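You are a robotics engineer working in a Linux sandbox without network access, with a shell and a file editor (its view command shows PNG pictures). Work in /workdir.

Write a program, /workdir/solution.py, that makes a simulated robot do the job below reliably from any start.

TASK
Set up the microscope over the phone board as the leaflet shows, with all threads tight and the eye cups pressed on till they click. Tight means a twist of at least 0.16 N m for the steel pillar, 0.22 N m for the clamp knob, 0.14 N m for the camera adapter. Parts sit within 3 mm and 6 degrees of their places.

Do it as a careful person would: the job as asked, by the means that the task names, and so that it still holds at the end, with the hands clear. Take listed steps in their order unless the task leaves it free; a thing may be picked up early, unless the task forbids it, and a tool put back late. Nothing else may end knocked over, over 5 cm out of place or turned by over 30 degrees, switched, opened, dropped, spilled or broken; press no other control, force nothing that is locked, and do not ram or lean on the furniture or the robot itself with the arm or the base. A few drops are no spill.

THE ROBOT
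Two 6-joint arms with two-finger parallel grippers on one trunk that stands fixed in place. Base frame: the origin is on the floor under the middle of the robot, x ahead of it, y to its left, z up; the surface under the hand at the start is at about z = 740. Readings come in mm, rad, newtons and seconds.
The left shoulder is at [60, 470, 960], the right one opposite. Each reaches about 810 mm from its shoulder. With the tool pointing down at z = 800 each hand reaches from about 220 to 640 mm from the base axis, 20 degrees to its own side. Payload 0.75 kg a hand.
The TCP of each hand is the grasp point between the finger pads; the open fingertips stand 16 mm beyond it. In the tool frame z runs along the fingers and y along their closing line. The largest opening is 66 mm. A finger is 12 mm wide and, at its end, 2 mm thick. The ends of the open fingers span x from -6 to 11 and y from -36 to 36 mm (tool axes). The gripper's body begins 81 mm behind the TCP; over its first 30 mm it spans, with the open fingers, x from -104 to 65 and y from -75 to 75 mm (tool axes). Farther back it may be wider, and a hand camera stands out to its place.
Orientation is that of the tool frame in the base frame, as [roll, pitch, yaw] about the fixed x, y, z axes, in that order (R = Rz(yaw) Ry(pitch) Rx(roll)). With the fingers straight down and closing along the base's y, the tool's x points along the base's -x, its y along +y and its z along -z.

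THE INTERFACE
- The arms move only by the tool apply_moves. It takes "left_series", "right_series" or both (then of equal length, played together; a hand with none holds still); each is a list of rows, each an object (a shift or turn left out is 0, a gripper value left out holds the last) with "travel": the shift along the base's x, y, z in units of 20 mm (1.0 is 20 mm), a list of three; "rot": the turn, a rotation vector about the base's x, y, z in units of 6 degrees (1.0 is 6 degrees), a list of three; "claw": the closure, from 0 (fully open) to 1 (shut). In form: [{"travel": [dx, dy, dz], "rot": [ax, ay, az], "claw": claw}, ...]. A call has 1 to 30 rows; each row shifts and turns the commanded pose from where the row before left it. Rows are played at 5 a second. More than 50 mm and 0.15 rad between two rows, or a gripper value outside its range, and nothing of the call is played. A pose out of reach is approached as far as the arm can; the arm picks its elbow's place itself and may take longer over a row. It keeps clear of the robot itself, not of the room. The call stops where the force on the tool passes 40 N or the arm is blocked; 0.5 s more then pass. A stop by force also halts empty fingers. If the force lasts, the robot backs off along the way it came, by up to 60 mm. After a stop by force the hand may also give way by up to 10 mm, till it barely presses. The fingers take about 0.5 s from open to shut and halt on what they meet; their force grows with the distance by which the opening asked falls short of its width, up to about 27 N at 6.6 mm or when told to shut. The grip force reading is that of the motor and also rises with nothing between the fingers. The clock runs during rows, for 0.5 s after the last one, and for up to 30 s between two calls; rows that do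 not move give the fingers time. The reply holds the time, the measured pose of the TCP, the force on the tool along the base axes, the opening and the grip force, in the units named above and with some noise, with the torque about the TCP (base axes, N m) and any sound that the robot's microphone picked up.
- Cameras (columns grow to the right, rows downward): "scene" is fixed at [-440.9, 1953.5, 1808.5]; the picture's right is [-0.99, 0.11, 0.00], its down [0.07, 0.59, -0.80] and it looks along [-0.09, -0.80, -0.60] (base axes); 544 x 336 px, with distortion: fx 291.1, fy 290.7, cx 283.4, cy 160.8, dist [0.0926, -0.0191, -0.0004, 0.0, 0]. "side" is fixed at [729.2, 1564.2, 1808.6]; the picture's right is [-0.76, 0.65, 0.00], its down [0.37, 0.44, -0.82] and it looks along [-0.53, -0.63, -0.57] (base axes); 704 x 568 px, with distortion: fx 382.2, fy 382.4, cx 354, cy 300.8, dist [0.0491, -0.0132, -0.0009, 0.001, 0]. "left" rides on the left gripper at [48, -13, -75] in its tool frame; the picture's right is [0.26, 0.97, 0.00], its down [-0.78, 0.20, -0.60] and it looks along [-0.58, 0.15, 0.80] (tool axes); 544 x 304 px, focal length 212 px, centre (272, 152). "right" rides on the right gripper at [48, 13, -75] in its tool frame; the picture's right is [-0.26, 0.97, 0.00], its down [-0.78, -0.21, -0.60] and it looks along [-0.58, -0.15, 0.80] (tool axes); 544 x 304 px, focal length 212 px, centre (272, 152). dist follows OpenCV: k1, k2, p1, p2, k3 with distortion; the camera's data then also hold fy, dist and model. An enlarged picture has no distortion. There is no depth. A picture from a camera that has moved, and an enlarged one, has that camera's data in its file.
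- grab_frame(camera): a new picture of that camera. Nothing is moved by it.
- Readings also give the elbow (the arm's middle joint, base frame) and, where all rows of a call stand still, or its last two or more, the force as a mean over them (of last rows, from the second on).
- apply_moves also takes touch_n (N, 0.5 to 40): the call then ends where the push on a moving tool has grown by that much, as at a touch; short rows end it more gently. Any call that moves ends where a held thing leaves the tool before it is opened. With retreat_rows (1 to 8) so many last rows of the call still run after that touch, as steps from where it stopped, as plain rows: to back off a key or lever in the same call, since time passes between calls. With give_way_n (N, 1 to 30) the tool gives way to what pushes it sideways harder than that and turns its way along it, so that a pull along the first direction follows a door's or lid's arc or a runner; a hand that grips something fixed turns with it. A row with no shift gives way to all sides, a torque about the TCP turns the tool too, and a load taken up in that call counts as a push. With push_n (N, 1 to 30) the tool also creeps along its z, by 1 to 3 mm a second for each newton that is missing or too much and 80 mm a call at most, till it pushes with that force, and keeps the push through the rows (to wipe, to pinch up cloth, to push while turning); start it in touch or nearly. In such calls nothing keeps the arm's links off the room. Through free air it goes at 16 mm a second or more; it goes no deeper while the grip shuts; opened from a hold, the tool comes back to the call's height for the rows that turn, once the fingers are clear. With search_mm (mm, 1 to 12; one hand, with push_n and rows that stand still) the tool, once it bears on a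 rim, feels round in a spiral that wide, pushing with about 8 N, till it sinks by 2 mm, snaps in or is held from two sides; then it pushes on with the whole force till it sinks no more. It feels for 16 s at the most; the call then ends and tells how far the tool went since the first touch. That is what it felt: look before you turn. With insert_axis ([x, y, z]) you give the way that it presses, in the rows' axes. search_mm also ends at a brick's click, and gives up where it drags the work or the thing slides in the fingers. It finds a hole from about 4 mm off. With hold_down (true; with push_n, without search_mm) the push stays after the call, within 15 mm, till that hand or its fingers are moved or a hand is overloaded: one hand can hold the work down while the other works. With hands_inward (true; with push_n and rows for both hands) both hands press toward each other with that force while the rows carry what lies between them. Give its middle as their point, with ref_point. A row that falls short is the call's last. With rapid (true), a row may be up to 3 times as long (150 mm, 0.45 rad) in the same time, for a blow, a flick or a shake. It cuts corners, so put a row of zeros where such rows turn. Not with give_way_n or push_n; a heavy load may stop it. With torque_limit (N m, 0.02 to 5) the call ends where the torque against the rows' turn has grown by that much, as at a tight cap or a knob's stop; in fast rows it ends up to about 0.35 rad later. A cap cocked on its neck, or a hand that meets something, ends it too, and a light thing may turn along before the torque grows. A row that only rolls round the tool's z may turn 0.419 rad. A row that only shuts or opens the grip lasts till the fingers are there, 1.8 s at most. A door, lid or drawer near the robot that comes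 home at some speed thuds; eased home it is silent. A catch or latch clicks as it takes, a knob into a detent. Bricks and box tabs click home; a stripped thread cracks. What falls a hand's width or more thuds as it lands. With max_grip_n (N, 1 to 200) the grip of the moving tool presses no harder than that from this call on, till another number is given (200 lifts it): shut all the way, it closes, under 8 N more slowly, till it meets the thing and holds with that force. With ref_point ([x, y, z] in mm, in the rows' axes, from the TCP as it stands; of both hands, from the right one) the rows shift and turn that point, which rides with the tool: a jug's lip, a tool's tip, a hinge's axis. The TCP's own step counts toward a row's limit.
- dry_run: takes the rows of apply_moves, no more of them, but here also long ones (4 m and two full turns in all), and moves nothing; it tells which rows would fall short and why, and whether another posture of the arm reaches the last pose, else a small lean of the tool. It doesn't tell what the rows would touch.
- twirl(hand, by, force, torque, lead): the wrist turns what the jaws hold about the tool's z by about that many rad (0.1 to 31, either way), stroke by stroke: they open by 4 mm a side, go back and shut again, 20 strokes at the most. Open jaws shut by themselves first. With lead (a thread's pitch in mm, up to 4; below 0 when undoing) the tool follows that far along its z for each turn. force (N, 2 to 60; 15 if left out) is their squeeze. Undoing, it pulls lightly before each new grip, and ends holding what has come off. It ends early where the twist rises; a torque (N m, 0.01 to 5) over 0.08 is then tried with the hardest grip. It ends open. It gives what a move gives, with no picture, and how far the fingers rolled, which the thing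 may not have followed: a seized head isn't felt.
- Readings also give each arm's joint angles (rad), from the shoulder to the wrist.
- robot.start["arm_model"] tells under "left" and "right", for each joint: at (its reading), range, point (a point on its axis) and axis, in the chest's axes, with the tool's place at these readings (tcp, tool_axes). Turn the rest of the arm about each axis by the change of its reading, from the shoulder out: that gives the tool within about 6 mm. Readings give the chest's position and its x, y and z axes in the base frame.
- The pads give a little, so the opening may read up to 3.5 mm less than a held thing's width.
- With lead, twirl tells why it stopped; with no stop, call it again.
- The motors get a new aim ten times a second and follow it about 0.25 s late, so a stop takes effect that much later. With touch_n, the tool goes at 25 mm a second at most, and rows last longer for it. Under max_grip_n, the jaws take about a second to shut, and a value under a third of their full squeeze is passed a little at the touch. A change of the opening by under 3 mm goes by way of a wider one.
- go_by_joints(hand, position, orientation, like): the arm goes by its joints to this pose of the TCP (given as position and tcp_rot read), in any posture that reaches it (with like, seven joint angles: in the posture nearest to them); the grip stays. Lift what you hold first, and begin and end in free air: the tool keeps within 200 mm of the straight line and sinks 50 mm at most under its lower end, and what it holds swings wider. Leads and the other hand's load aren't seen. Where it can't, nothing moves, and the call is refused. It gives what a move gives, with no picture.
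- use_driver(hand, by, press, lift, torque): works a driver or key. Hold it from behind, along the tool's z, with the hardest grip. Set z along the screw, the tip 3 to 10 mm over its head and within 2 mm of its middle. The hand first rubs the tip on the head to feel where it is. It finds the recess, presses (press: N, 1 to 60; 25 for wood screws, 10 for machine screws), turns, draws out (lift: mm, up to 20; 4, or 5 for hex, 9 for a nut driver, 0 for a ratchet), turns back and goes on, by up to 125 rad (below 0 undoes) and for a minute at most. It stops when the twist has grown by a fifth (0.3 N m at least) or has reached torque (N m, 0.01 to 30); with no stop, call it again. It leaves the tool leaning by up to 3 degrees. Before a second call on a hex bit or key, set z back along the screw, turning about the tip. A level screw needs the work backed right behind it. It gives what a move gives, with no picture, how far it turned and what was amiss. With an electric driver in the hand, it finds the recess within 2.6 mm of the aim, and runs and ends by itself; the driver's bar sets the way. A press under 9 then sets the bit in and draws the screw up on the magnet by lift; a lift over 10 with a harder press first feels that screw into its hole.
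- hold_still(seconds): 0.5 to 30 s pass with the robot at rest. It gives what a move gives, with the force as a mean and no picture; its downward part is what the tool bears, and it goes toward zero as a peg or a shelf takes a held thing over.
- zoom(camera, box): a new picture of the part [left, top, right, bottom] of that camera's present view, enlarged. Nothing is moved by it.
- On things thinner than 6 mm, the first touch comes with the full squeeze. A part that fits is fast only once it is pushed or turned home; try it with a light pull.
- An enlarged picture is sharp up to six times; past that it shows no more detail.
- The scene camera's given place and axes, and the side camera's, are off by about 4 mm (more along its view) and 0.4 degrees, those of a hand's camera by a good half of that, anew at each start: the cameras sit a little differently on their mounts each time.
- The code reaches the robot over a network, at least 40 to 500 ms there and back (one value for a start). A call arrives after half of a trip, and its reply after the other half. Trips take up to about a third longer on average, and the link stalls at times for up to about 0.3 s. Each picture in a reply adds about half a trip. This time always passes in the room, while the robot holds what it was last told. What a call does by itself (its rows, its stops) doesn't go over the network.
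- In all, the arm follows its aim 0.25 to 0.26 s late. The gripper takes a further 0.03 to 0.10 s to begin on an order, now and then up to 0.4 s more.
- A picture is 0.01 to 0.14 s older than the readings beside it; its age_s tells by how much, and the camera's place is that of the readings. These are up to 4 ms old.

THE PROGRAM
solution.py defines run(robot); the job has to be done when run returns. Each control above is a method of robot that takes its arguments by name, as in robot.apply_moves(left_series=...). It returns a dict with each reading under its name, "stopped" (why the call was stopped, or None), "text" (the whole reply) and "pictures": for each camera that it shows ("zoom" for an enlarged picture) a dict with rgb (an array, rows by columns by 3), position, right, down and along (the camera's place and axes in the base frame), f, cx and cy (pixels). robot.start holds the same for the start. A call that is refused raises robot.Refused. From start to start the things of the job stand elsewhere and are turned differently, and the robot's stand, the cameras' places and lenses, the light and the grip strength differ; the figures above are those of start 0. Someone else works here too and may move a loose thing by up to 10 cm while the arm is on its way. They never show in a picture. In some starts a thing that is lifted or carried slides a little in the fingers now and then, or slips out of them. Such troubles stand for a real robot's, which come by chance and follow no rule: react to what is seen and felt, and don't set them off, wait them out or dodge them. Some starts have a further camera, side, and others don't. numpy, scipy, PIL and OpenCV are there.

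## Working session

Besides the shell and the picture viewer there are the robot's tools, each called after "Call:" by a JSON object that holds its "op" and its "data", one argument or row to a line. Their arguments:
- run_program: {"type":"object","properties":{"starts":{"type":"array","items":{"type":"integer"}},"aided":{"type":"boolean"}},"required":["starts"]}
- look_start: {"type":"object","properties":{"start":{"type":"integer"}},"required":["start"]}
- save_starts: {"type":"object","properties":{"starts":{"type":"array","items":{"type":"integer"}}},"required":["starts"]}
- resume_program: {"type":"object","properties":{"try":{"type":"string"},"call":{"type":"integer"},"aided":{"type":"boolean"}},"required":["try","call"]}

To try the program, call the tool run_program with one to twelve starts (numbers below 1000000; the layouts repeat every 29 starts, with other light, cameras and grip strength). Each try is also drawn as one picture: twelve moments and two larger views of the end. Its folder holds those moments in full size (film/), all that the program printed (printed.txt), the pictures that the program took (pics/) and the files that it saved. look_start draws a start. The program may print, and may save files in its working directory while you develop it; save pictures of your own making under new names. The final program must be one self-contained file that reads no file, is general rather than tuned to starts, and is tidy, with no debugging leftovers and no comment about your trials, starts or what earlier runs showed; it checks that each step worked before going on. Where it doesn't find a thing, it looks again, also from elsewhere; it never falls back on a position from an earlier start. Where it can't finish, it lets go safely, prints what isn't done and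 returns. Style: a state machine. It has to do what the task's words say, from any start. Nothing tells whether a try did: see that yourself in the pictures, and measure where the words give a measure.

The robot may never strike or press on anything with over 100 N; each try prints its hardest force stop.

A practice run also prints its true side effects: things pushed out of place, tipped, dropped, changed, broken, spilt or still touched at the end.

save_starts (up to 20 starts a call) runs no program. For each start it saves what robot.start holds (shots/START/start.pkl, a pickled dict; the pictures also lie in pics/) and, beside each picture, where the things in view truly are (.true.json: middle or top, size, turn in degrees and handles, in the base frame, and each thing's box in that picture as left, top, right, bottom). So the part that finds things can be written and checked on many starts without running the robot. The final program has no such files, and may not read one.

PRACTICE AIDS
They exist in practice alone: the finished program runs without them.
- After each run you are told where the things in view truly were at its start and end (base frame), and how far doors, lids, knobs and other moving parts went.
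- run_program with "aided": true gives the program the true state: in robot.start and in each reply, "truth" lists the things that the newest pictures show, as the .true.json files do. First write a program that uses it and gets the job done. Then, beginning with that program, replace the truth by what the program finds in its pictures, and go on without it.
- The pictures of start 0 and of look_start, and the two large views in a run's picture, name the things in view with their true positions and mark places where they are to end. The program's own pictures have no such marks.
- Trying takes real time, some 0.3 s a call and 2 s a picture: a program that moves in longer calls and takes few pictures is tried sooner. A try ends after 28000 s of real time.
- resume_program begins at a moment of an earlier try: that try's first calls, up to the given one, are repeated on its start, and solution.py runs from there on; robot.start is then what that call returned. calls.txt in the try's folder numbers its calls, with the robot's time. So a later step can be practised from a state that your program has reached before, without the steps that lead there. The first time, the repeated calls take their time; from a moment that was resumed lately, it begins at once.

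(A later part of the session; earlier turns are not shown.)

```bash
cd /workdir && cat src/60_survey.py src/70_plan.py
```

```text
# --------------------------------------------------------------------------
# Finding things on the table
# --------------------------------------------------------------------------

def resting(name, lies, turns):
    """The ways a thing may stand, with its middle over the origin."""
    poses = [turn_z(a * DEG) @ T for T in lies for a in turns]
    return np.array([shift(*-apply(T, SHAPES[name].middle)[:2], 0) @ T for T in poses])


HALF, FULL = range(0, 180, 12), range(0, 360, 12)
LYING = [shift(0, 0, 5.2) @ turn_x(side * 87 * DEG) for side in (1, -1)]
RESTS = {name: resting(name, *ways) for name, ways in {
    **{name: ([EYE], [0]) for name in SHAPES},
    "stage mat": ([EYE], HALF), "board rest": ([EYE], HALF), "lamp holder": ([EYE], HALF),
    "phone board": ([shift(0, 0, 12)], FULL), "spot lamp": (LYING, FULL),
    "focus arm": ([EYE], FULL), "microscope head": ([EYE], FULL), "leaflet": ([EYE], range(-21, 22, 3)),
}.items()}
LOPSIDED = ("phone board", "spot lamp", "focus arm", "microscope head")
ROUND = [name for name, poses in RESTS.items() if len(poses) == 1 and name != "base"]


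def table_grid(step, low=(190, -730), high=(880, 520)):
    x, y = np.meshgrid(np.arange(low[0], high[0], step), np.arange(low[1], high[1], step), indexing="ij")
    return np.stack([x, y, np.full(x.shape, TABLE)], -1)


def looseness(thing, across, spin):
    """An unknown for a thing that rests on the table, turning about its middle."""
    lean = 5.0 if thing.name == "spot lamp" else 0.6
    spin = 0.01 if thing.name in ROUND else spin
    return Unknown(pose(p=thing.middle), spread(across, 0.7 + lean / 2, lean, spin), [thing])


class Search:
    """Explains the colours in some pictures by things that stand on the table."""

    STEP = 6

    def __init__(self, pictures, known):
        self.pictures, self.known, self.refuted = pictures, [], []
        self.cells = table_grid(self.STEP)
        views, bare = self.votes([picture.odds for picture in pictures])
        self.seen, self.bare = views > 0, bare > 0
        plain = cv2.erode(self.bare.astype(np.uint8), np.ones((5, 5))) > 0
        self.low = self.cells[plain].min(0)[:2] - 2.5 * self.STEP if plain.any() else np.zeros(2)
        self.busy = cv2.dilate((bare < 0.55 * views).astype(np.uint8), np.ones((5, 5))) > 0
        self.odds = []
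        for picture in pictures:
            rays, eye = picture.rays(2), picture.T[:3, 3]
            ground = eye + rays * ((TABLE - eye[2]) / np.minimum(rays[..., 2:], -1e-3))
            self.odds.append(picture.odds * np.pad((ground[..., :2] > self.low).all(-1) & (ground[..., 0] < 1100), 1))
        for thing in known:
            self.explain(thing)

    def votes(self, odds):
        """For each cell, how many pictures show it, and how many show it as bare table."""
        views, bare = np.zeros((2,) + self.cells.shape[:2])
        for picture, planes in zip(self.pictures, odds):
            local = apply(inv(picture.T), self.cells)
            pixels = picture.project(local)
            table = picture.sample(planes[-1], pixels / 2 + 0.75)[..., 0]
            seen = picture.inside(pixels) & (local[..., 2] > 20) & (table != 0)
            views, bare = views + seen, bare + seen * (table > 0)
        return views, bare

    def strange(self):
        """The cells that are neither bare nor explained."""
        views, bare = self.votes(self.odds)
        return cv2.morphologyEx(((views > 0) & (bare == 0)).astype(np.uint8), cv2.MORPH_OPEN, np.ones((3, 3)))

    def blocks(self):
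        """The wall beside the table, and low blocks over whatever else lies on it."""
        found = [block((-200, self.low[1] - 200, 0), (1200, self.low[1] + 3, 1600))]
        for x, y, wide, high, area in cv2.connectedComponentsWithStats(self.strange())[2][1:]:
            if area * self.STEP ** 2 > 2500 and area > 0.4 * wide * high:
                found.append(block(self.cells[y, x], self.cells[y + high - 1, x + wide - 1] + 45 * UP))
        return found

    def explain(self, thing):
        """Takes the thing's pixels out of the evidence for others."""
        self.known.append(thing)
        self.bare |= self.seen & (thing.shape.distance(apply(inv(thing.T), self.cells + 6 * UP)) < 8)
        for picture, odds in zip(self.pictures, self.odds):
            eye = apply(inv(thing.T), picture.T[:3, 3])
            rays = picture.rays(2) @ thing.T[:3, :3]
            covered = thing.shape.hides(eye, eye + 1500 * rays.reshape(-1, 3), 1.5).reshape(rays.shape[:2])
            odds[:, 1:-1, 1:-1] *= ~covered

    def score(self, name, poses):
        total, middles = np.zeros(len(poses)), poses[:, :3, :3] @ SHAPES[name].middle + poses[:, :3, 3]
        for picture, odds in zip(self.pictures, self.odds):
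            local = apply(inv(picture.T), middles)
            border = -picture.f * SHAPES[name].size / np.maximum(local[:, 2:], 20)
            near = np.flatnonzero((local[:, 2] > 20) & picture.inside(picture.project(local), border))
            for part in np.array_split(near, len(near) // 2000 + 1):
                total[part] += picture.likeness(SHAPES[name], poses[part], odds)
        return total

    def openness(self, radius):
        """For each cell, the share of bare table in a ring round it."""
        steps = np.arange(-15, 16) * self.STEP
        ring = (abs(np.hypot(steps, steps[:, None]) - radius - 10) < 8).astype(np.float32)
        bare, seen = (cv2.filter2D(cells.astype(np.float32), -1, ring) for cells in (self.bare, self.seen))
        return np.clip(bare / (seen + 1), 0, 1)

    def candidates(self, name, where, count):
        """The best places for one kind of thing."""
        usable = np.zeros(self.busy.shape, bool)
        every = int(SHAPES[name].size / 90 + 1.4)
        usable[::every, ::every] = True
        for place in [place for kind, place in self.refuted if kind == name]:
            usable &= np.linalg.norm(self.cells[..., :2] - place, axis=-1) > 20
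        usable &= self.cells[..., 0] > 600 if name == "leaflet" else self.seen if name in ROUND else self.busy
        usable &= where(self.cells)
        alone = self.openness(min(SHAPES[name].size, 70))[usable] ** (3 * (name != "leaflet"))
        places, alone = self.cells[usable][alone > 0.02], alone[alone > 0.02]
        poses = np.repeat(RESTS[name][None], len(places), 0)
        poses[..., :3, 3] += places[:, None]
        scores = self.score(name, poses.reshape(-1, 4, 4)).reshape(poses.shape[:2]) * alone[:, None]
        found = []
        for _ in range(count):
            if not scores.size or scores.max() <= 0:
                break
            place = places[scores.max(1).argmax()]
            near = np.linalg.norm(places - place, axis=1) < max(25, 0.6 * SHAPES[name].size)
            for _ in range(1 + (name in LOPSIDED)):
                i, j = np.unravel_index((scores * near[:, None]).argmax(), scores.shape)
                found.append((name, self.polish(name, poses[i, j]), place[:2]))
                scores[np.ix_(near, RESTS[name][:, :3, 1:3].reshape(-1, 6) @ poses[i, j, :3, 1:3].ravel() > 1.5)] = 0
            scores[near] = 0
        return found

    def polish(self, name, T):
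        rng, middle = np.random.default_rng(0), pose(p=apply(T, SHAPES[name].middle))
        for size in (1.0, 0.4):
            steps = rng.normal(size=(60, 6)) * size * (3.5, 3.5, 0, 0, 0, 0 if name in ROUND else 0.08)
            poses = np.concatenate([[T], middle @ nudges(steps) @ inv(middle) @ T])
            T = poses[self.score(name, poses).argmax()]
        return T

    def confirm(self, name, T):
        """Fits the edges; returns the thing and the share of its edges that are there."""
        thing = Thing(name, T)
        evidence = np.array([p.likeness(thing.shape, T[None], odds)[0] for p, odds in zip(self.pictures, self.odds)])
        pictures = [self.pictures[k] for k in np.argsort(-evidence)[:2] if evidence[k] > 0.1 * evidence.max()]
        unknowns = [looseness(thing, max(3.0, thing.shape.size / 25), 5.0)]
        unknowns += [Unknown(p.T, spread(0.7, 0.7, 0.15, 0.15), [p]) for p in pictures[1:]]
        fit = Fit(pictures, [thing], unknowns, self.known)
        fit.run(2)
        note("confirm", name, thing.T[:3, 3], fit.share(thing), fit=fit)  # DEV
        for unknown in unknowns[1:]:
            unknown.place(unknown.start)
        return thing, fit.share(thing)

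    def find(self, names, where=lambda cells: True):
        """Those of the named things that the pictures show; the big ones are sought first."""
        missing, found = list(names), []
        for size in (150, 60, 0, 0, 0):
            kinds = [name for name in dict.fromkeys(missing) if SHAPES[name].size > size]
            options = [o for name in kinds for o in self.candidates(name, where, 2 + missing.count(name))]
            checked = {}
            while options:
                weights = [self.score(name, T[None])[0] * checked.get(id(T), (None, 0.9))[1] ** 2
                           for name, T, _ in options]
                name, T, place = options[int(np.argmax(weights))]
                if max(weights) < 40:
                    break
                if id(T) not in checked:
                    checked[id(T)] = self.confirm(name, T)
                    continue
                thing, share = checked[id(T)]
                if share > 0.52 and not any(self.overlap(thing, other) for other in self.known):
                    note("found", name, thing.T[:3, 3], max(weights), share)  # DEV
                    found += [thing] + [Thing("board rest", thing.T @ shift(0, 0, -12))] * (name == "phone board")
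                    for each in found[-1 - (name == "phone board"):]:
                        self.explain(each)
                    missing.remove(name)
                options = [o for o in options if o[0] in missing and o[1] is not T]
                self.refuted.append((name, place))
        return found

    @staticmethod
    def overlap(thing, other):
        inner = apply(inv(other.T) @ thing.T, thing.shape.patches[:, :3] - thing.shape.patches[:, 3:6])
        return (other.shape.distance(inner) < 0).mean() > 0.15


# --------------------------------------------------------------------------
# Planning: how to hold each part, and by which stops it gets to its place
# --------------------------------------------------------------------------

class Hold:
    """A way to hold a part: the tool's pose in the part's frame, and the width between the pads."""

    def __init__(self, point, bite, width, azimuth, tilt, dislike=0.0):
        pad = (3.6 + 3 * np.sign(tilt) * (bite < 3), 0, TIP - bite)
        self.T = shift(*point) @ turn_z(azimuth * DEG) @ turn_y((180 - tilt) * DEG) @ shift(*-np.array(pad))
        self.point, self.pad, self.width, self.tilt = np.array(point, float), shift(*pad), width, tilt
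        self.opening = min(OPEN, width + 18, 1.8 * width)
        self.cost, self.firm = (tilt / (25 if bite < 3 else 70)) ** 2 + 0.6 * (tilt < 0) + dislike, not dislike


def holds(name, *ways):
    """Those of the given ways at which the hand fits round the part."""
    every = [Hold(point, bite, width, azimuth, tilt, *more) for point, bite, width, azimuths, tilts, *more in ways
             for azimuth in azimuths for tilt in tilts]

    def fits(hold):
        finger = FINGER_BALLS + (0, hold.width / 2 + 0.6, 0, 0)
        balls = np.vstack([finger, finger * (1, -1, 1, 1), PALM_BALLS, (48, 0, -80, 28)])
        return (SHAPES[name].distance(apply(hold.T, balls[:, :3])) > balls[:, 3]).all()
    return [hold for hold in every if fits(hold)]


TILTS, STEEP = (-40, -25, -12, 0, 12, 22, 32, 42), (-35, -20, 0, 15, 25, 35, 45, 55)
HOLDS = {name: holds(name, *ways) for name, ways in {
    "stage mat": [((0, 0, 3), 1.5, 56, [90], TILTS)],
    "phone board": [((0, 0, 1.4), 1.2, 26, [90, 270], TILTS)],
    "spot lamp": [((0, 0, 38), 4, 13.8, [side + a for side in (90, 270) for a in (-60, -22, -12, 0, 12, 22, 60)],
                   (-90, -70, -55, -42, 35, 50, 70, 90))],
    "steel pillar": [((0, 0, 85), 10, 28, [0], (33, 39, 45, 52)), ((0, 0, 140), 6, 19.9, [0], (0, 30, 55, 63, 70), 2.0)],
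    "red collar": [((0, 0, 12), 7, 36, [0], STEEP)],
    "focus arm": [((0, 0, 24), 9, 36, [-30, -15, 0, 15, 30, 150, 165, 180, 195, 210], TILTS)]
    + [((-37, y, 22), 7, 30, [90, 270], (-25, 22, 42), 6.0) for y in (27.5, -27.5)],
    "brass washer": [((0, 0, 2.2), 1.3, 32, [0], TILTS)],
    "clamp knob": [((0, 0, 15.5), 5, 39.6, [0], STEEP)],
    "microscope head": [((14, 0, 80), 10, 55.2, [0, 180], TILTS), ((PORT_X, 0, 103.5), 4, 25.8, range(0, 360, 30), TILTS)],
    "camera adapter": [((0, 0, 19), 8, 30, [0], STEEP)],
    "blue camera": [((0, 0, 34), 8, 38, [0], STEEP)],
    "eyepiece": [((0, 0, 33), 7, 30, [0], STEEP)],
    "eye cup": [((0, 0, 12), 3.5, 36, [0], TILTS)],
}.items()}
SPIN = 15 * DEG
BACK = 45.0


def symmetries(name):
    turns = np.arange(24) * SPIN if name in ROUND else [0, np.pi] if name == "stage mat" else [0]
    return np.array([turn_z(a) for a in turns])


class Place:
    """Where a part may rest: on the table, or on a host from which it comes free `rise` mm higher."""

    def __init__(self, seat, host=None, rise=0.0, twist=0.0, thread=0.0, click=False):
        self.seat, self.host, self.rise, self.twist, self.thread, self.click = seat, host, rise, twist, thread, click

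    @property
    def T(self):
        return self.host.T @ self.seat if self.host else self.seat

    def lifted(self, height):
        """The change of pose that draws a part off this place."""
        return pose(p=height * (self.T[:3, 2] if self.host else UP))


class Leg:
    """One carry. `pick` and `put` are the turns about its own axis at which the part is met."""

    def __init__(self, thing, arm, hold, source, pick, target, put):
        self.thing, self.arm, self.hold = thing, arm, hold
        self.source, self.pick, self.target, self.put = source, pick, target, put
        self.goal = target.T @ put

    def tool(self, height, side=(0, 0)):
        """The tool's pose that has the held part so far off its goal."""
        return self.goal @ shift(*side, height) @ inv(self.arm.held.T)

    def foot(self, tool=None):
        """Where the held part is, seen from its goal."""
        return (inv(self.goal) @ (self.arm.tool() if tool is None else tool) @ self.arm.held.T)[:3, 3]


def swings(scene, arm, thing, hold, seat, thread):
    """From each of 72 turns round a thread's axis: how far the hand can swing clockwise, and how far back."""
    turns, free = np.array([turn_z(k * SPIN / 3) for k in range(72)]), np.ones(72, bool)
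    for height in (0, thread):
        q = arm.solve(seat @ shift(0, 0, height) @ turns @ hold.T)
        free &= (leeway(q) > 0.12) & (abs(q - np.roll(q, 1, 0)).max(1) < 0.45)
        free &= scene.gaps(*arm.balls(q, hold.opening), scene.obstacles(thing)).min(0) > 2
    return [np.cumprod([np.roll(free, way * k) for k in range(1, 37)], axis=0).sum(0) * SPIN / 3 for way in (1, -1)]


class Planner:
    STOP = 5.0

    def __init__(self, rig, scene):
        self.arms, self.scene, self.failures = rig.arms, scene, []

    def awkwardness(self, arm, tools, opening, obstacles):
        """A cost for each row of tool poses; infinite where one is out of reach or in the way of something."""
        q = arm.solve(tools)
        free = leeway(q).min(1)
        cost = np.where((free > 0.06) & (abs(np.diff(q, axis=1)).max((1, 2)) < 1.3), 4 * np.exp(-abs(free) / 0.13), np.inf)
        good = np.isfinite(cost)
        if good.any():
            gaps = self.scene.gaps(*arm.balls(q[good].reshape(-1, 6), opening), obstacles)
            gaps = gaps.reshape(len(gaps), good.sum(), -1).min(2)
            gaps[0] += 1.5 * (gaps[0] < 0)
            cost[good] += np.where(gaps > -2, 3 * np.exp(-np.maximum(gaps, 0) / 6) - 4 * np.minimum(gaps, 0), np.inf).sum(0)
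        for failed, T in self.failures:
            cost += 6 * (failed is arm) * (abs(tools[:, 0] - T) * (1, 1, 1, 0.015) < 0.3).all((1, 2))
        return cost

    def costs(self, thing, place, obstacles=None):
        """The cost of meeting the part at a place, for each arm, hold and symmetry."""
        obstacles = obstacles or self.scene.obstacles(thing)
        options, turns = HOLDS[thing.name], symmetries(thing.name)
        tools = place.T @ turns @ np.array([hold.T for hold in options])[:, None]
        tools = np.stack([tools @ shift(0, 0, -BACK), tools, place.lifted(place.rise + 25) @ tools], 2)
        costs = np.zeros((len(self.arms),) + tools.shape[:2])
        for opening in {hold.opening for hold in options}:
            same = np.array([hold.opening == opening for hold in options])
            for k, arm in enumerate(self.arms):
                cost = self.awkwardness(arm, tools[same].reshape(-1, 3, 4, 4), opening, obstacles)
                costs[k, same] = cost.reshape(-1, len(turns))
        return costs

    def ends(self, thing, target):
        """Like costs, but for building the part in: that takes a firm hold, and room to swing for a thread."""
        costs = self.costs(thing, target) + np.array([0, 2.0])[:, None, None]
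        costs[:, [not hold.firm for hold in HOLDS[thing.name]]] = np.inf
        for k, h in zip(*np.nonzero(np.isfinite(costs.min(2)) & bool(target.twist))):
            swing = swings(self.scene, self.arms[k], thing, HOLDS[thing.name][h], target.T, target.thread)[0][::3]
            costs[k, h] += np.where(swing < 40 * DEG, np.inf, 12 / np.clip(swing, 0.1, 3) - 4)
        return costs

    def stops(self, thing, bare, arms):
        """Places where the part may be put down on its way, in reach of the given arms."""
        rest = LYING[int(thing.T[2, 1] < 0)] if thing.name == "spot lamp" else EYE
        turns = [0] if thing.name in ROUND else range(0, 180 if thing.name == "stage mat" else 360, 30)
        rests = resting(thing.name, [rest], turns)
        reach = np.max([np.linalg.norm(bare - arm.shoulder, axis=1) for arm in arms], axis=0)
        bare, reach = bare[reach < 730], reach[reach < 730]
        patches, others = thing.shape.patches[::5, :3], self.scene.obstacles(thing)
        room = np.array([self.scene.gaps(bare[:, None] + apply(T, patches), 0.0, others)[1:].min(0, initial=Scene.FAR)
                         for T in rests])
        merit = np.minimum(room.max(0), 40) - 0.15 * abs(reach - 520) - 0.5 * np.maximum(280 - bare[:, 0], 0)
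        merit[room.max(0) < 16] = -np.inf
        places = []
        for _ in range(12 if thing.name in ROUND else 7):
            if merit.max(initial=-np.inf) > -np.inf:
                k = merit.argmax()
                merit[np.linalg.norm(bare - bare[k], axis=1) < 45] = -np.inf
                places += [Place(pose(p=bare[k]) @ T) for T in rests[room[:, k] >= 16]]
        if thing.name == "spot lamp":
            base = self.scene.base
            for y in (SOCKET_Y, -SOCKET_Y):
                seat = shift(STAGE_X, y, PLATE)
                if not any(t.host is base and t is not thing and norm(t.seat[:3, 3] - seat[:3, 3]) < 5
                           for t in self.scene.things):
                    places += [Place(seat @ turn_z(a * np.pi / 2), base, 16) for a in range(4)]
        return places

    def plan(self, thing, source, target, bare, direct=None):
        """The cost and the first leg of the cheapest way from the source to the target.
        `direct` says whether the part must, or must not, get there in one carry."""
        own = np.array([hold.cost for hold in HOLDS[thing.name]]) + np.array([[0.0], [0.3]])
        at_source, at_target = self.costs(thing, source), self.ends(thing, target)
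        picks, puts = at_source.min(2) + own, at_target.min(2) + own
        places, costs = [target], [at_target]
        roundabout = (picks + puts - own).min() > puts.min() + self.STOP + 2
        if np.isfinite(picks.min()) and not direct and (roundabout or direct is False):
            places += self.stops(thing, bare, [self.arms[ends.min(1).argmin()] for ends in (picks, puts)])
            costs += [self.costs(thing, place) + 2.0 * bool(place.host) for place in places[1:]]
        least = np.array([cost.min(2) for cost in costs]).reshape(len(places), -1)
        hops = np.array([(row + least + own.ravel()).min(1) for row in least]) + self.STOP
        onward = np.r_[0, np.full(len(places) - 1, np.inf)]
        for _ in range(3):
            onward = np.minimum(onward, (hops + onward).min(1))
        totals = picks.ravel() + least + onward[:, None]
        if direct is False:
            totals[0] = np.inf
        stop, way = np.unravel_index(totals.argmin(), totals.shape)
        k, h = np.unravel_index(way, own.shape)
        turns = symmetries(thing.name)
        leg = Leg(thing, self.arms[k], HOLDS[thing.name][h], source, turns[at_source[k, h].argmin()],
                  places[stop], turns[costs[stop][k, h].argmin()])
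        leg.info = ("plan", thing.name, self.arms[k].name, "tilt", HOLDS[thing.name][h].tilt, "hold", h, "total", totals.min(), "pick", at_source[k, h].min(), "put", costs[stop][k, h].min(), "stop", stop, places[stop].T[:3, 3])  # DEV
        return totals.min(), leg
```

```bash
cd /workdir && cat src/80_skills.py
```

```text
# --------------------------------------------------------------------------
# Skills: looking, taking, fitting, screwing
# --------------------------------------------------------------------------

class Lost(Trouble):
    """A thing is not where it was thought to be."""


class Grip:
    """A part between the fingers, at the pose T in the tool frame."""

    def __init__(self, thing, hold, T):
        self.thing, self.hold, self.T, self.weight = thing, hold, T, WEIGHTS.get(thing.name, 0.3)

    def balls(self):
        patches = self.thing.shape.patches[::3]
        return np.c_[apply(self.T, patches[:, :3] - 2 * patches[:, 3:6]), np.full(len(patches), 3.0)]


class Eyes:
    """Measures poses with a hand's camera. They come out in that arm's own reckoning,
    so what is left of its calibration errors cancels."""

    def __init__(self, scene):
        self.scene = scene

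    def on_table(self, arm, thing):
        picture = arm.snap(thing.corners(14))
        seen = Thing(thing.name, thing.T)
        fit = Fit([picture], [seen], [looseness(seen, 3.5, 5.0)], [t for t in self.scene.things if t is not thing])
        fit.run()
        note("table", thing.name, fit.share(seen), offset(thing.T, seen.T) * D6, fit=fit)  # DEV
        if fit.share(seen) < 0.5:
            raise Lost(f"the {thing.name} is not where it was")
        thing.T = seen.T
        return thing.T

    def in_hand(self, arm, picture, slack=1.0):
        grip = arm.held
        seen = Body(grip.thing.shape, picture.tool @ grip.T)
        cov = np.diag((slack * np.array([1.5, 0.4, 1.5, 1.0 * DEG, 3 * DEG, 1.2 * DEG])) ** 2)
        others = [t for t in self.scene.things if t is not grip.thing]
        fit = Fit([picture], [seen], [Unknown(picture.tool @ grip.hold.pad, cov, [seen])], others)
        fit.run()
        T = unspun(grip.thing, inv(picture.tool) @ seen.T, grip.T)
        note("hand", grip.thing.name, fit.share(seen), offset(grip.T, T) * D6, "open", arm.opening, fit=fit)  # DEV
        if fit.share(seen) > 0.45:
            grip.T = T
        return fit.share(seen) > 0.45

    def on_stand(self, arm, picture, thing, play):
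        """Fits the picture to the stand and to one thing on it within its play, and lets the stand
        follow what was seen. Returns the thing's pose for this arm and its pose on the stand, or
        None twice if too little of it shows."""
        camera, seen = picture.T, Body(thing.shape, thing.T)
        others = [t for t in self.scene.things if t is not thing and not (arm.held and t is arm.held.thing)]
        stand = [t for t in others if t.chain()[-1] is self.scene.base]
        if arm.held:
            picture.blockers.append(Body(arm.held.thing.shape, inv(arm.mount()) @ arm.held.T, 0.8))
        about = pose(p=picture.tool[:3, 3])
        unknowns = [Unknown(about, spread(1.5, 1.2, 0.3, 0.5), [picture]), Unknown(thing.T, play, [seen])]
        fit = Fit([picture], stand + [seen], unknowns, others)
        fit.run()
        T, change = unspun(thing, seen.T, thing.T), camera @ inv(picture.T)
        note("stand", thing.name, fit.share(seen), "of %.0f" % fit.support.get(id(seen), (0, 0))[1], "arm", offset(thing.T, change @ thing.T) * D6, "play", offset(thing.T, T) * D6, fit=fit)  # DEV
        picture.T = camera
        if fit.share(seen) < 0.45:
            return None, None
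        slid = self.scene.slide(change, about[:3, 3], 0.7)
        return change @ T, slid @ T

    def sight(self, arm, q, thing):
        """How much of the thing's edges the hand's camera would show at this posture."""
        blockers = finger_bodies(inv(arm.mount()), arm.opening)
        if arm.held:
            blockers.append(Body(arm.held.thing.shape, inv(arm.mount()) @ arm.held.T))
        others = [t for t in self.scene.things if not (arm.held and t is arm.held.thing)]
        return arm.rig.blank(arm.camera(q), blockers).outline(thing, others)[3].sum()

    def find_stand(self, arm):
        """Measures the base anew, since twisting and pressing may have shifted it."""
        scene, base = self.scene, self.scene.base
        for reach in (4.0, 15.0, 30.0):
            postures = scene.viewpoints(arm, base.middle + 30 * UP, 240, 340, arm.opening, 55 * DEG)
            postures = sorted(postures, key=lambda q: norm((q - arm.goal) * LEVERS))[:24:3]
            if not postures:
                continue
            scene.go(arm, max(postures, key=lambda q: self.sight(arm, q, base)))
            picture = arm.snap(base.corners(2 * reach))
            camera, stand = picture.T, [t for t in scene.things if t.chain()[-1] is base]
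            fit = Fit([picture], stand, [Unknown(base.T, spread(reach, 1, 0.3, reach / 2), [picture])], scene.things)
            if reach > 5:
                fit.glance(0)
            fit.run(4)
            note("find stand", fit.share(base), offset(base.T, camera @ inv(picture.T) @ base.T) * D6, fit=fit)  # DEV
            if fit.share(base) > 0.6:
                return scene.slide(camera @ inv(picture.T), base.middle, 1.0)
        raise Trouble("the base is not where it was")


def unspun(thing, T, like):
    """A round thing's turn about its axis cannot be seen, so it keeps the one it had."""
    return T @ turn_z(-offset(like, T)[5]) if thing.name in ROUND else T


class Hands:
    def __init__(self, scene):
        self.scene, self.eyes = scene, Eyes(scene)

    @staticmethod
    def reach(arm, T, limit=0.7, speed=60.0, **options):
        """Goes straight to a tool pose and settles there."""
        def miss(tool):
            change = offset(T, tool)
            return norm(change[:3]) + 40 * norm(change[3:])
        arm.slide(T, speed, **options)
        if miss(arm.tool()) > 10:
            raise Blocked(f"something is in the {arm.name} hand's way")
        arm.settle(miss, limit)

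    @staticmethod
    def holds(arm, width):
        return width - 5 < arm.opening < width + 2.5

    def close(self, arm, width):
        arm.fingers(width + 2, 0)
        note("close", arm.opening, width, arm.grip)  # DEV
        if not self.holds(arm, width):
            raise Lost("the fingers did not close on the part")

    def locate(self, arm, thing):
        if not thing.host:
            return self.eyes.on_table(arm, thing)
        own, _ = self.eyes.on_stand(arm, arm.snap(thing.corners(20)), thing, spread(1, 2, 1.5, 2))
        if own is None:
            raise Lost(f"the {thing.name} is not where it was")
        return own

    def take(self, leg):
        arm, thing, grasp = leg.arm, leg.thing, leg.pick @ leg.hold.T
        self.scene.go(arm, arm.solve(thing.T @ grasp @ shift(0, 0, -BACK)), leg.hold.opening)
        T = self.locate(arm, thing)
        self.reach(arm, T @ grasp @ shift(0, 0, -BACK / 2), 4.0)
        self.reach(arm, T @ grasp, 1.1, 40)
        self.close(arm, leg.hold.width)
        held = inv(arm.tool()) @ T @ leg.pick
        held[1, 3] -= (held @ leg.hold.T @ leg.hold.pad)[1, 3]
        arm.held = Grip(thing, leg.hold, held)
        self.scene.mount(thing, None, None)
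        arm.slide(leg.source.lifted(leg.source.rise + 25) @ arm.tool(arm.goal), 45)
        note("lifted lag", (arm.goal - arm.q) * 1000, arm.force)  # DEV
        self.look_at_load(arm, arm.snap(apply(arm.tool() @ held, Body(thing.shape, EYE).corners(6))))

    def look_at_load(self, arm, picture):
        if not self.holds(arm, arm.held.hold.width):
            raise Lost(f"the {arm.held.thing.name} slipped out")
        if not self.eyes.in_hand(arm, picture) and not self.eyes.in_hand(arm, picture, 3.0):
            raise Trouble(f"the {arm.held.thing.name} is not seen in the hand")

    def look(self, leg):
        """Measures the held part and its place in one picture."""
        arm, place = leg.arm, leg.target
        mouth = apply(place.T, list(itertools.product((-32, 32), (-32, 32), (place.rise - 22, place.rise))))
        picture = arm.snap(np.vstack([mouth, Body(leg.thing.shape, arm.tool() @ arm.held.T).corners(5)]))
        self.look_at_load(arm, picture)
        if place.host:
            play = spread(0.4, 0.3, 0.2, 1.5 * (place.host is not self.scene.base) + 0.01)
            host, _ = self.eyes.on_stand(arm, picture, place.host, play)
            leg.goal = leg.goal if host is None else host @ place.seat @ leg.put

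    def hover(self, leg):
        """Brings the part over its place, by way of a spot from which the camera sees that place."""
        arm, place = leg.arm, leg.target
        leg.goal = place.T @ leg.put
        above = place.lifted(place.rise + 16) @ leg.goal @ inv(arm.held.T)
        back = unit((arm.mount()[:3, 2] @ above[:3, :3].T) * (-1, -1, 0))
        spots = arm.solve(np.array([pose(p=d * (back + 0.2 * UP)) @ above for d in (0, 30, 60)]))
        usable = (leeway(spots) > 0.1) & (self.scene.room(arm, spots) > 6)
        sights = np.array([self.eyes.sight(arm, q, place.host) if place.host else 0 for q in spots]) * usable
        spot = np.argmax(sights >= min(0.6 * sights.max(), 40))
        note("sights", sights)  # DEV
        self.scene.go(arm, spots[spot])
        self.look(leg)
        if spot:
            self.scene.go(arm, arm.solve(leg.tool(place.rise + 16)))

    def lower(self, leg):
        """Sets the part down on the table."""
        arm = leg.arm
        self.reach(arm, shift(0, 0, 4) @ leg.tool(0), 2.5)
        arm.slide(shift(0, 0, -2) @ leg.tool(0), 12)

    def enter(self, leg):
        """Feels the part into the mouth of its place, and moves the goal to where it went in."""
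        arm, place = leg.arm, leg.target
        shallow = place.rise < 4
        for k in range(16):
            side = 0.55 * np.sqrt(k) * np.array([np.cos(2.4 * k), np.sin(2.4 * k)]) * (not shallow)
            start = np.r_[side, place.rise + 2.5]
            arm.slide(leg.tool(start[2], side), 40)
            if k % 3 == 2 and not shallow:
                self.look(leg)
                arm.slide(leg.tool(start[2], side), 40)
            arm.settle(lambda T: norm((leg.foot(T) - start) * (1, 1, 0.3)), 0.5 if shallow or k else 0.7)
            before = leg.foot()  # DEV
            arm.slide(leg.tool(max(place.rise - 6, place.thread - 2), side), 12)
            if shallow:
                self.look(leg)
            foot = leg.foot()
            note("peck", k, side, before, foot, arm.force, arm.opening)  # DEV
            if not self.holds(arm, leg.hold.width):
                raise Lost(f"the {leg.thing.name} slipped out")
            if shallow and abs(foot[:2]).max() < 0.55 + 0.2 * place.rise and foot[2] < 0.4 + place.rise / 2:
                return
            if not shallow and foot[2] < max(place.rise - 2.8, (place.rise + place.thread) / 2):
                leg.goal = leg.goal @ shift(*(side + foot[:2]) / 2, 0)
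                return
        raise Trouble(f"the {leg.thing.name} does not go in")

    def sink(self, leg):
        """Slides the part home; where it sticks, the hand eases off and goes on from there."""
        arm = leg.arm
        for _ in range(12):
            height = leg.foot()[2]
            if leg.target.rise < 4:
                return
            arm.slide(leg.tool(max(height - 18, -3.5)), 25)
            foot = leg.foot()
            note("sink", height, foot, arm.force, arm.opening)  # DEV
            if foot[2] < 1.2 or (foot[2] < 3 and foot[2] > height - 0.5):
                return
            if foot[2] > height - 1:
                arm.slide(leg.tool(foot[2] + 2), 25)
        raise Trouble(f"the {leg.thing.name} sticks on its way in")

    def press(self, leg):
        """Presses the part on, harder each time, till it clicks."""
        arm, heard = leg.arm, len(leg.arm.rig.sounds)
        for force in (4, 8, 12, 16, 20, 24):
            arm.slide(leg.tool(0), 12, push=-force * leg.goal[:3, 2])
            note("press", force, leg.foot(), arm.force, arm.rig.sounds[heard:])  # DEV
            if any("click" in sound for sound in arm.rig.sounds[heard:]):
                return
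        raise Trouble(f"the {leg.thing.name} does not click")

    def let_go(self, leg):
        """Eases off, opens and draws back."""
        arm, grip = leg.arm, leg.arm.held
        here = arm.tool()
        grip.thing.T, arm.held = here @ grip.T, None
        arm.fingers(grip.hold.opening)
        arm.slide(here @ shift(0, 0, -BACK), 50)


class Screwing:
    """Turns a part in by swinging the whole hand round its axis, stroke by stroke. The joints'
    friction shows in the twist that is read, so the twist counts from what the free turns gave."""

    PIECE, PROBE, PITCH = 33 * DEG, 11 * DEG, 1.5

    def __init__(self, hands, leg):
        self.hands, self.leg, self.arm, self.scene = hands, leg, leg.arm, hands.scene
        self.turned, self.angles, self.twists = 0.0, [], []
        on, back = swings(self.scene, self.arm, leg.thing, leg.hold, leg.goal, leg.target.thread)
        self.low, self.high = -min(on[0], 170 * DEG), min(back[0], 170 * DEG)
        note("sweep", self.low / DEG, self.high / DEG)  # DEV
        if self.high - self.low < 30 * DEG:
            raise Trouble(f"there is no room to turn the {leg.thing.name}")

    def grasp(self, angle, height):
        return self.leg.goal @ shift(0, 0, height) @ turn_z(angle) @ self.leg.hold.T

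    @property
    def angle(self):
        return heading(inv(self.leg.goal) @ self.arm.tool() @ inv(self.leg.hold.T))

    @property
    def height(self):
        return max(self.leg.target.thread - self.PITCH * self.turned / (2 * np.pi), 0)

    def rise(self, k):
        """By how much the k-th twist from the end exceeds that of the free turns near its angle."""
        angles, twists = np.array(self.angles[:-3]), np.array(self.twists[:-3])
        if len(twists) < 6:
            return 0.0
        near = np.argsort(abs(angles - self.angles[-k]))[:max(6, len(twists) // 3)]
        return self.twists[-k] - np.median(twists[near])

    def stroke(self):
        """One swing in pieces, short ones where the twist rises; tells whether the part is tight."""
        arm, leg = self.arm, self.leg
        start, first, done = inv(leg.goal) @ arm.tool(), self.angle, 0.0
        while first - done > self.low + 3 * DEG:
            left = first - done - self.low
            piece = left / np.ceil(left / (self.PROBE if self.rise(1) > 0.55 * leg.target.twist else self.PIECE))
            path = arm.solve(np.array([leg.goal @ shift(0, 0, -self.PITCH * a / (2 * np.pi)) @ turn_z(-a) @ start
                                       for a in done + np.linspace(0, piece, 10)]))
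            arm.follow(arm.timed(path, 150), push=-2.5 * UP)
            done, self.turned = done + piece, self.turned + piece
            lever = (arm.tool() - leg.goal)[:3, 3] / 1000
            self.angles.append(first - done)
            self.twists.append(arm.moment[2] + np.cross(lever, arm.force)[2])
            rises = [self.rise(k) for k in (1, 2, 3)] if len(self.twists) > 2 else [0.0]
            note("  piece %.0f at %.0f twist %.2f rise %.2f" % (self.turned / DEG, self.angles[-1] / DEG, self.twists[-1], rises[0]), (arm.tool() - arm.tool(arm.goal))[:3, 3], arm.opening)  # DEV
            if np.mean(rises) > leg.target.twist and min(rises) > 0.5 * leg.target.twist:
                return True
            if not self.hands.holds(arm, leg.hold.width):
                break
        return False

    def regrip(self):
        """Lets go, swings back, finds the axis again and closes on it."""
        arm, leg, thing = self.arm, self.leg, self.leg.thing
        arm.held = None
        self.scene.mount(thing, leg.target.host, leg.target.seat @ leg.put @ shift(0, 0, self.height))
        arm.fingers(leg.hold.width + 14)
        path = arm.solve(np.array([self.grasp(a, self.height) for a in np.linspace(self.angle, self.high, 30)]))
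        arm.follow(arm.timed(path, 230))
        own, T = self.hands.eyes.on_stand(arm, arm.snap(thing.corners(15)), thing, spread(0.3, 1.2, 0.1, 0.01))
        if own is not None:
            note("height", self.height, (inv(leg.target.T) @ T)[2, 3], truth(thing.name))  # DEV
            leg.goal = leg.goal @ shift(*apply(inv(leg.goal) @ own, leg.hold.point)[:2], 0)
        self.hands.reach(arm, self.grasp(self.high, self.height), 2.0)
        self.hands.close(arm, leg.hold.width)
        point = apply(leg.goal, leg.hold.point + self.height * UP)
        leg.goal = pose(p=-apply(inv(arm.tool()), point)[1] * arm.tool()[:3, 1] * (1, 1, 0)) @ leg.goal
        arm.held = Grip(thing, leg.hold, inv(arm.tool()) @ leg.goal @ shift(0, 0, self.height))
        arm.held.weight = 0.0

    def run(self):
        most = 2 * np.pi * (self.leg.target.thread / self.PITCH + 2.5)
        self.arm.held.weight *= 0.5
        while not self.stroke():
            if self.turned > most:
                raise Trouble(f"the {self.leg.thing.name} does not get tight")
            self.regrip()
```

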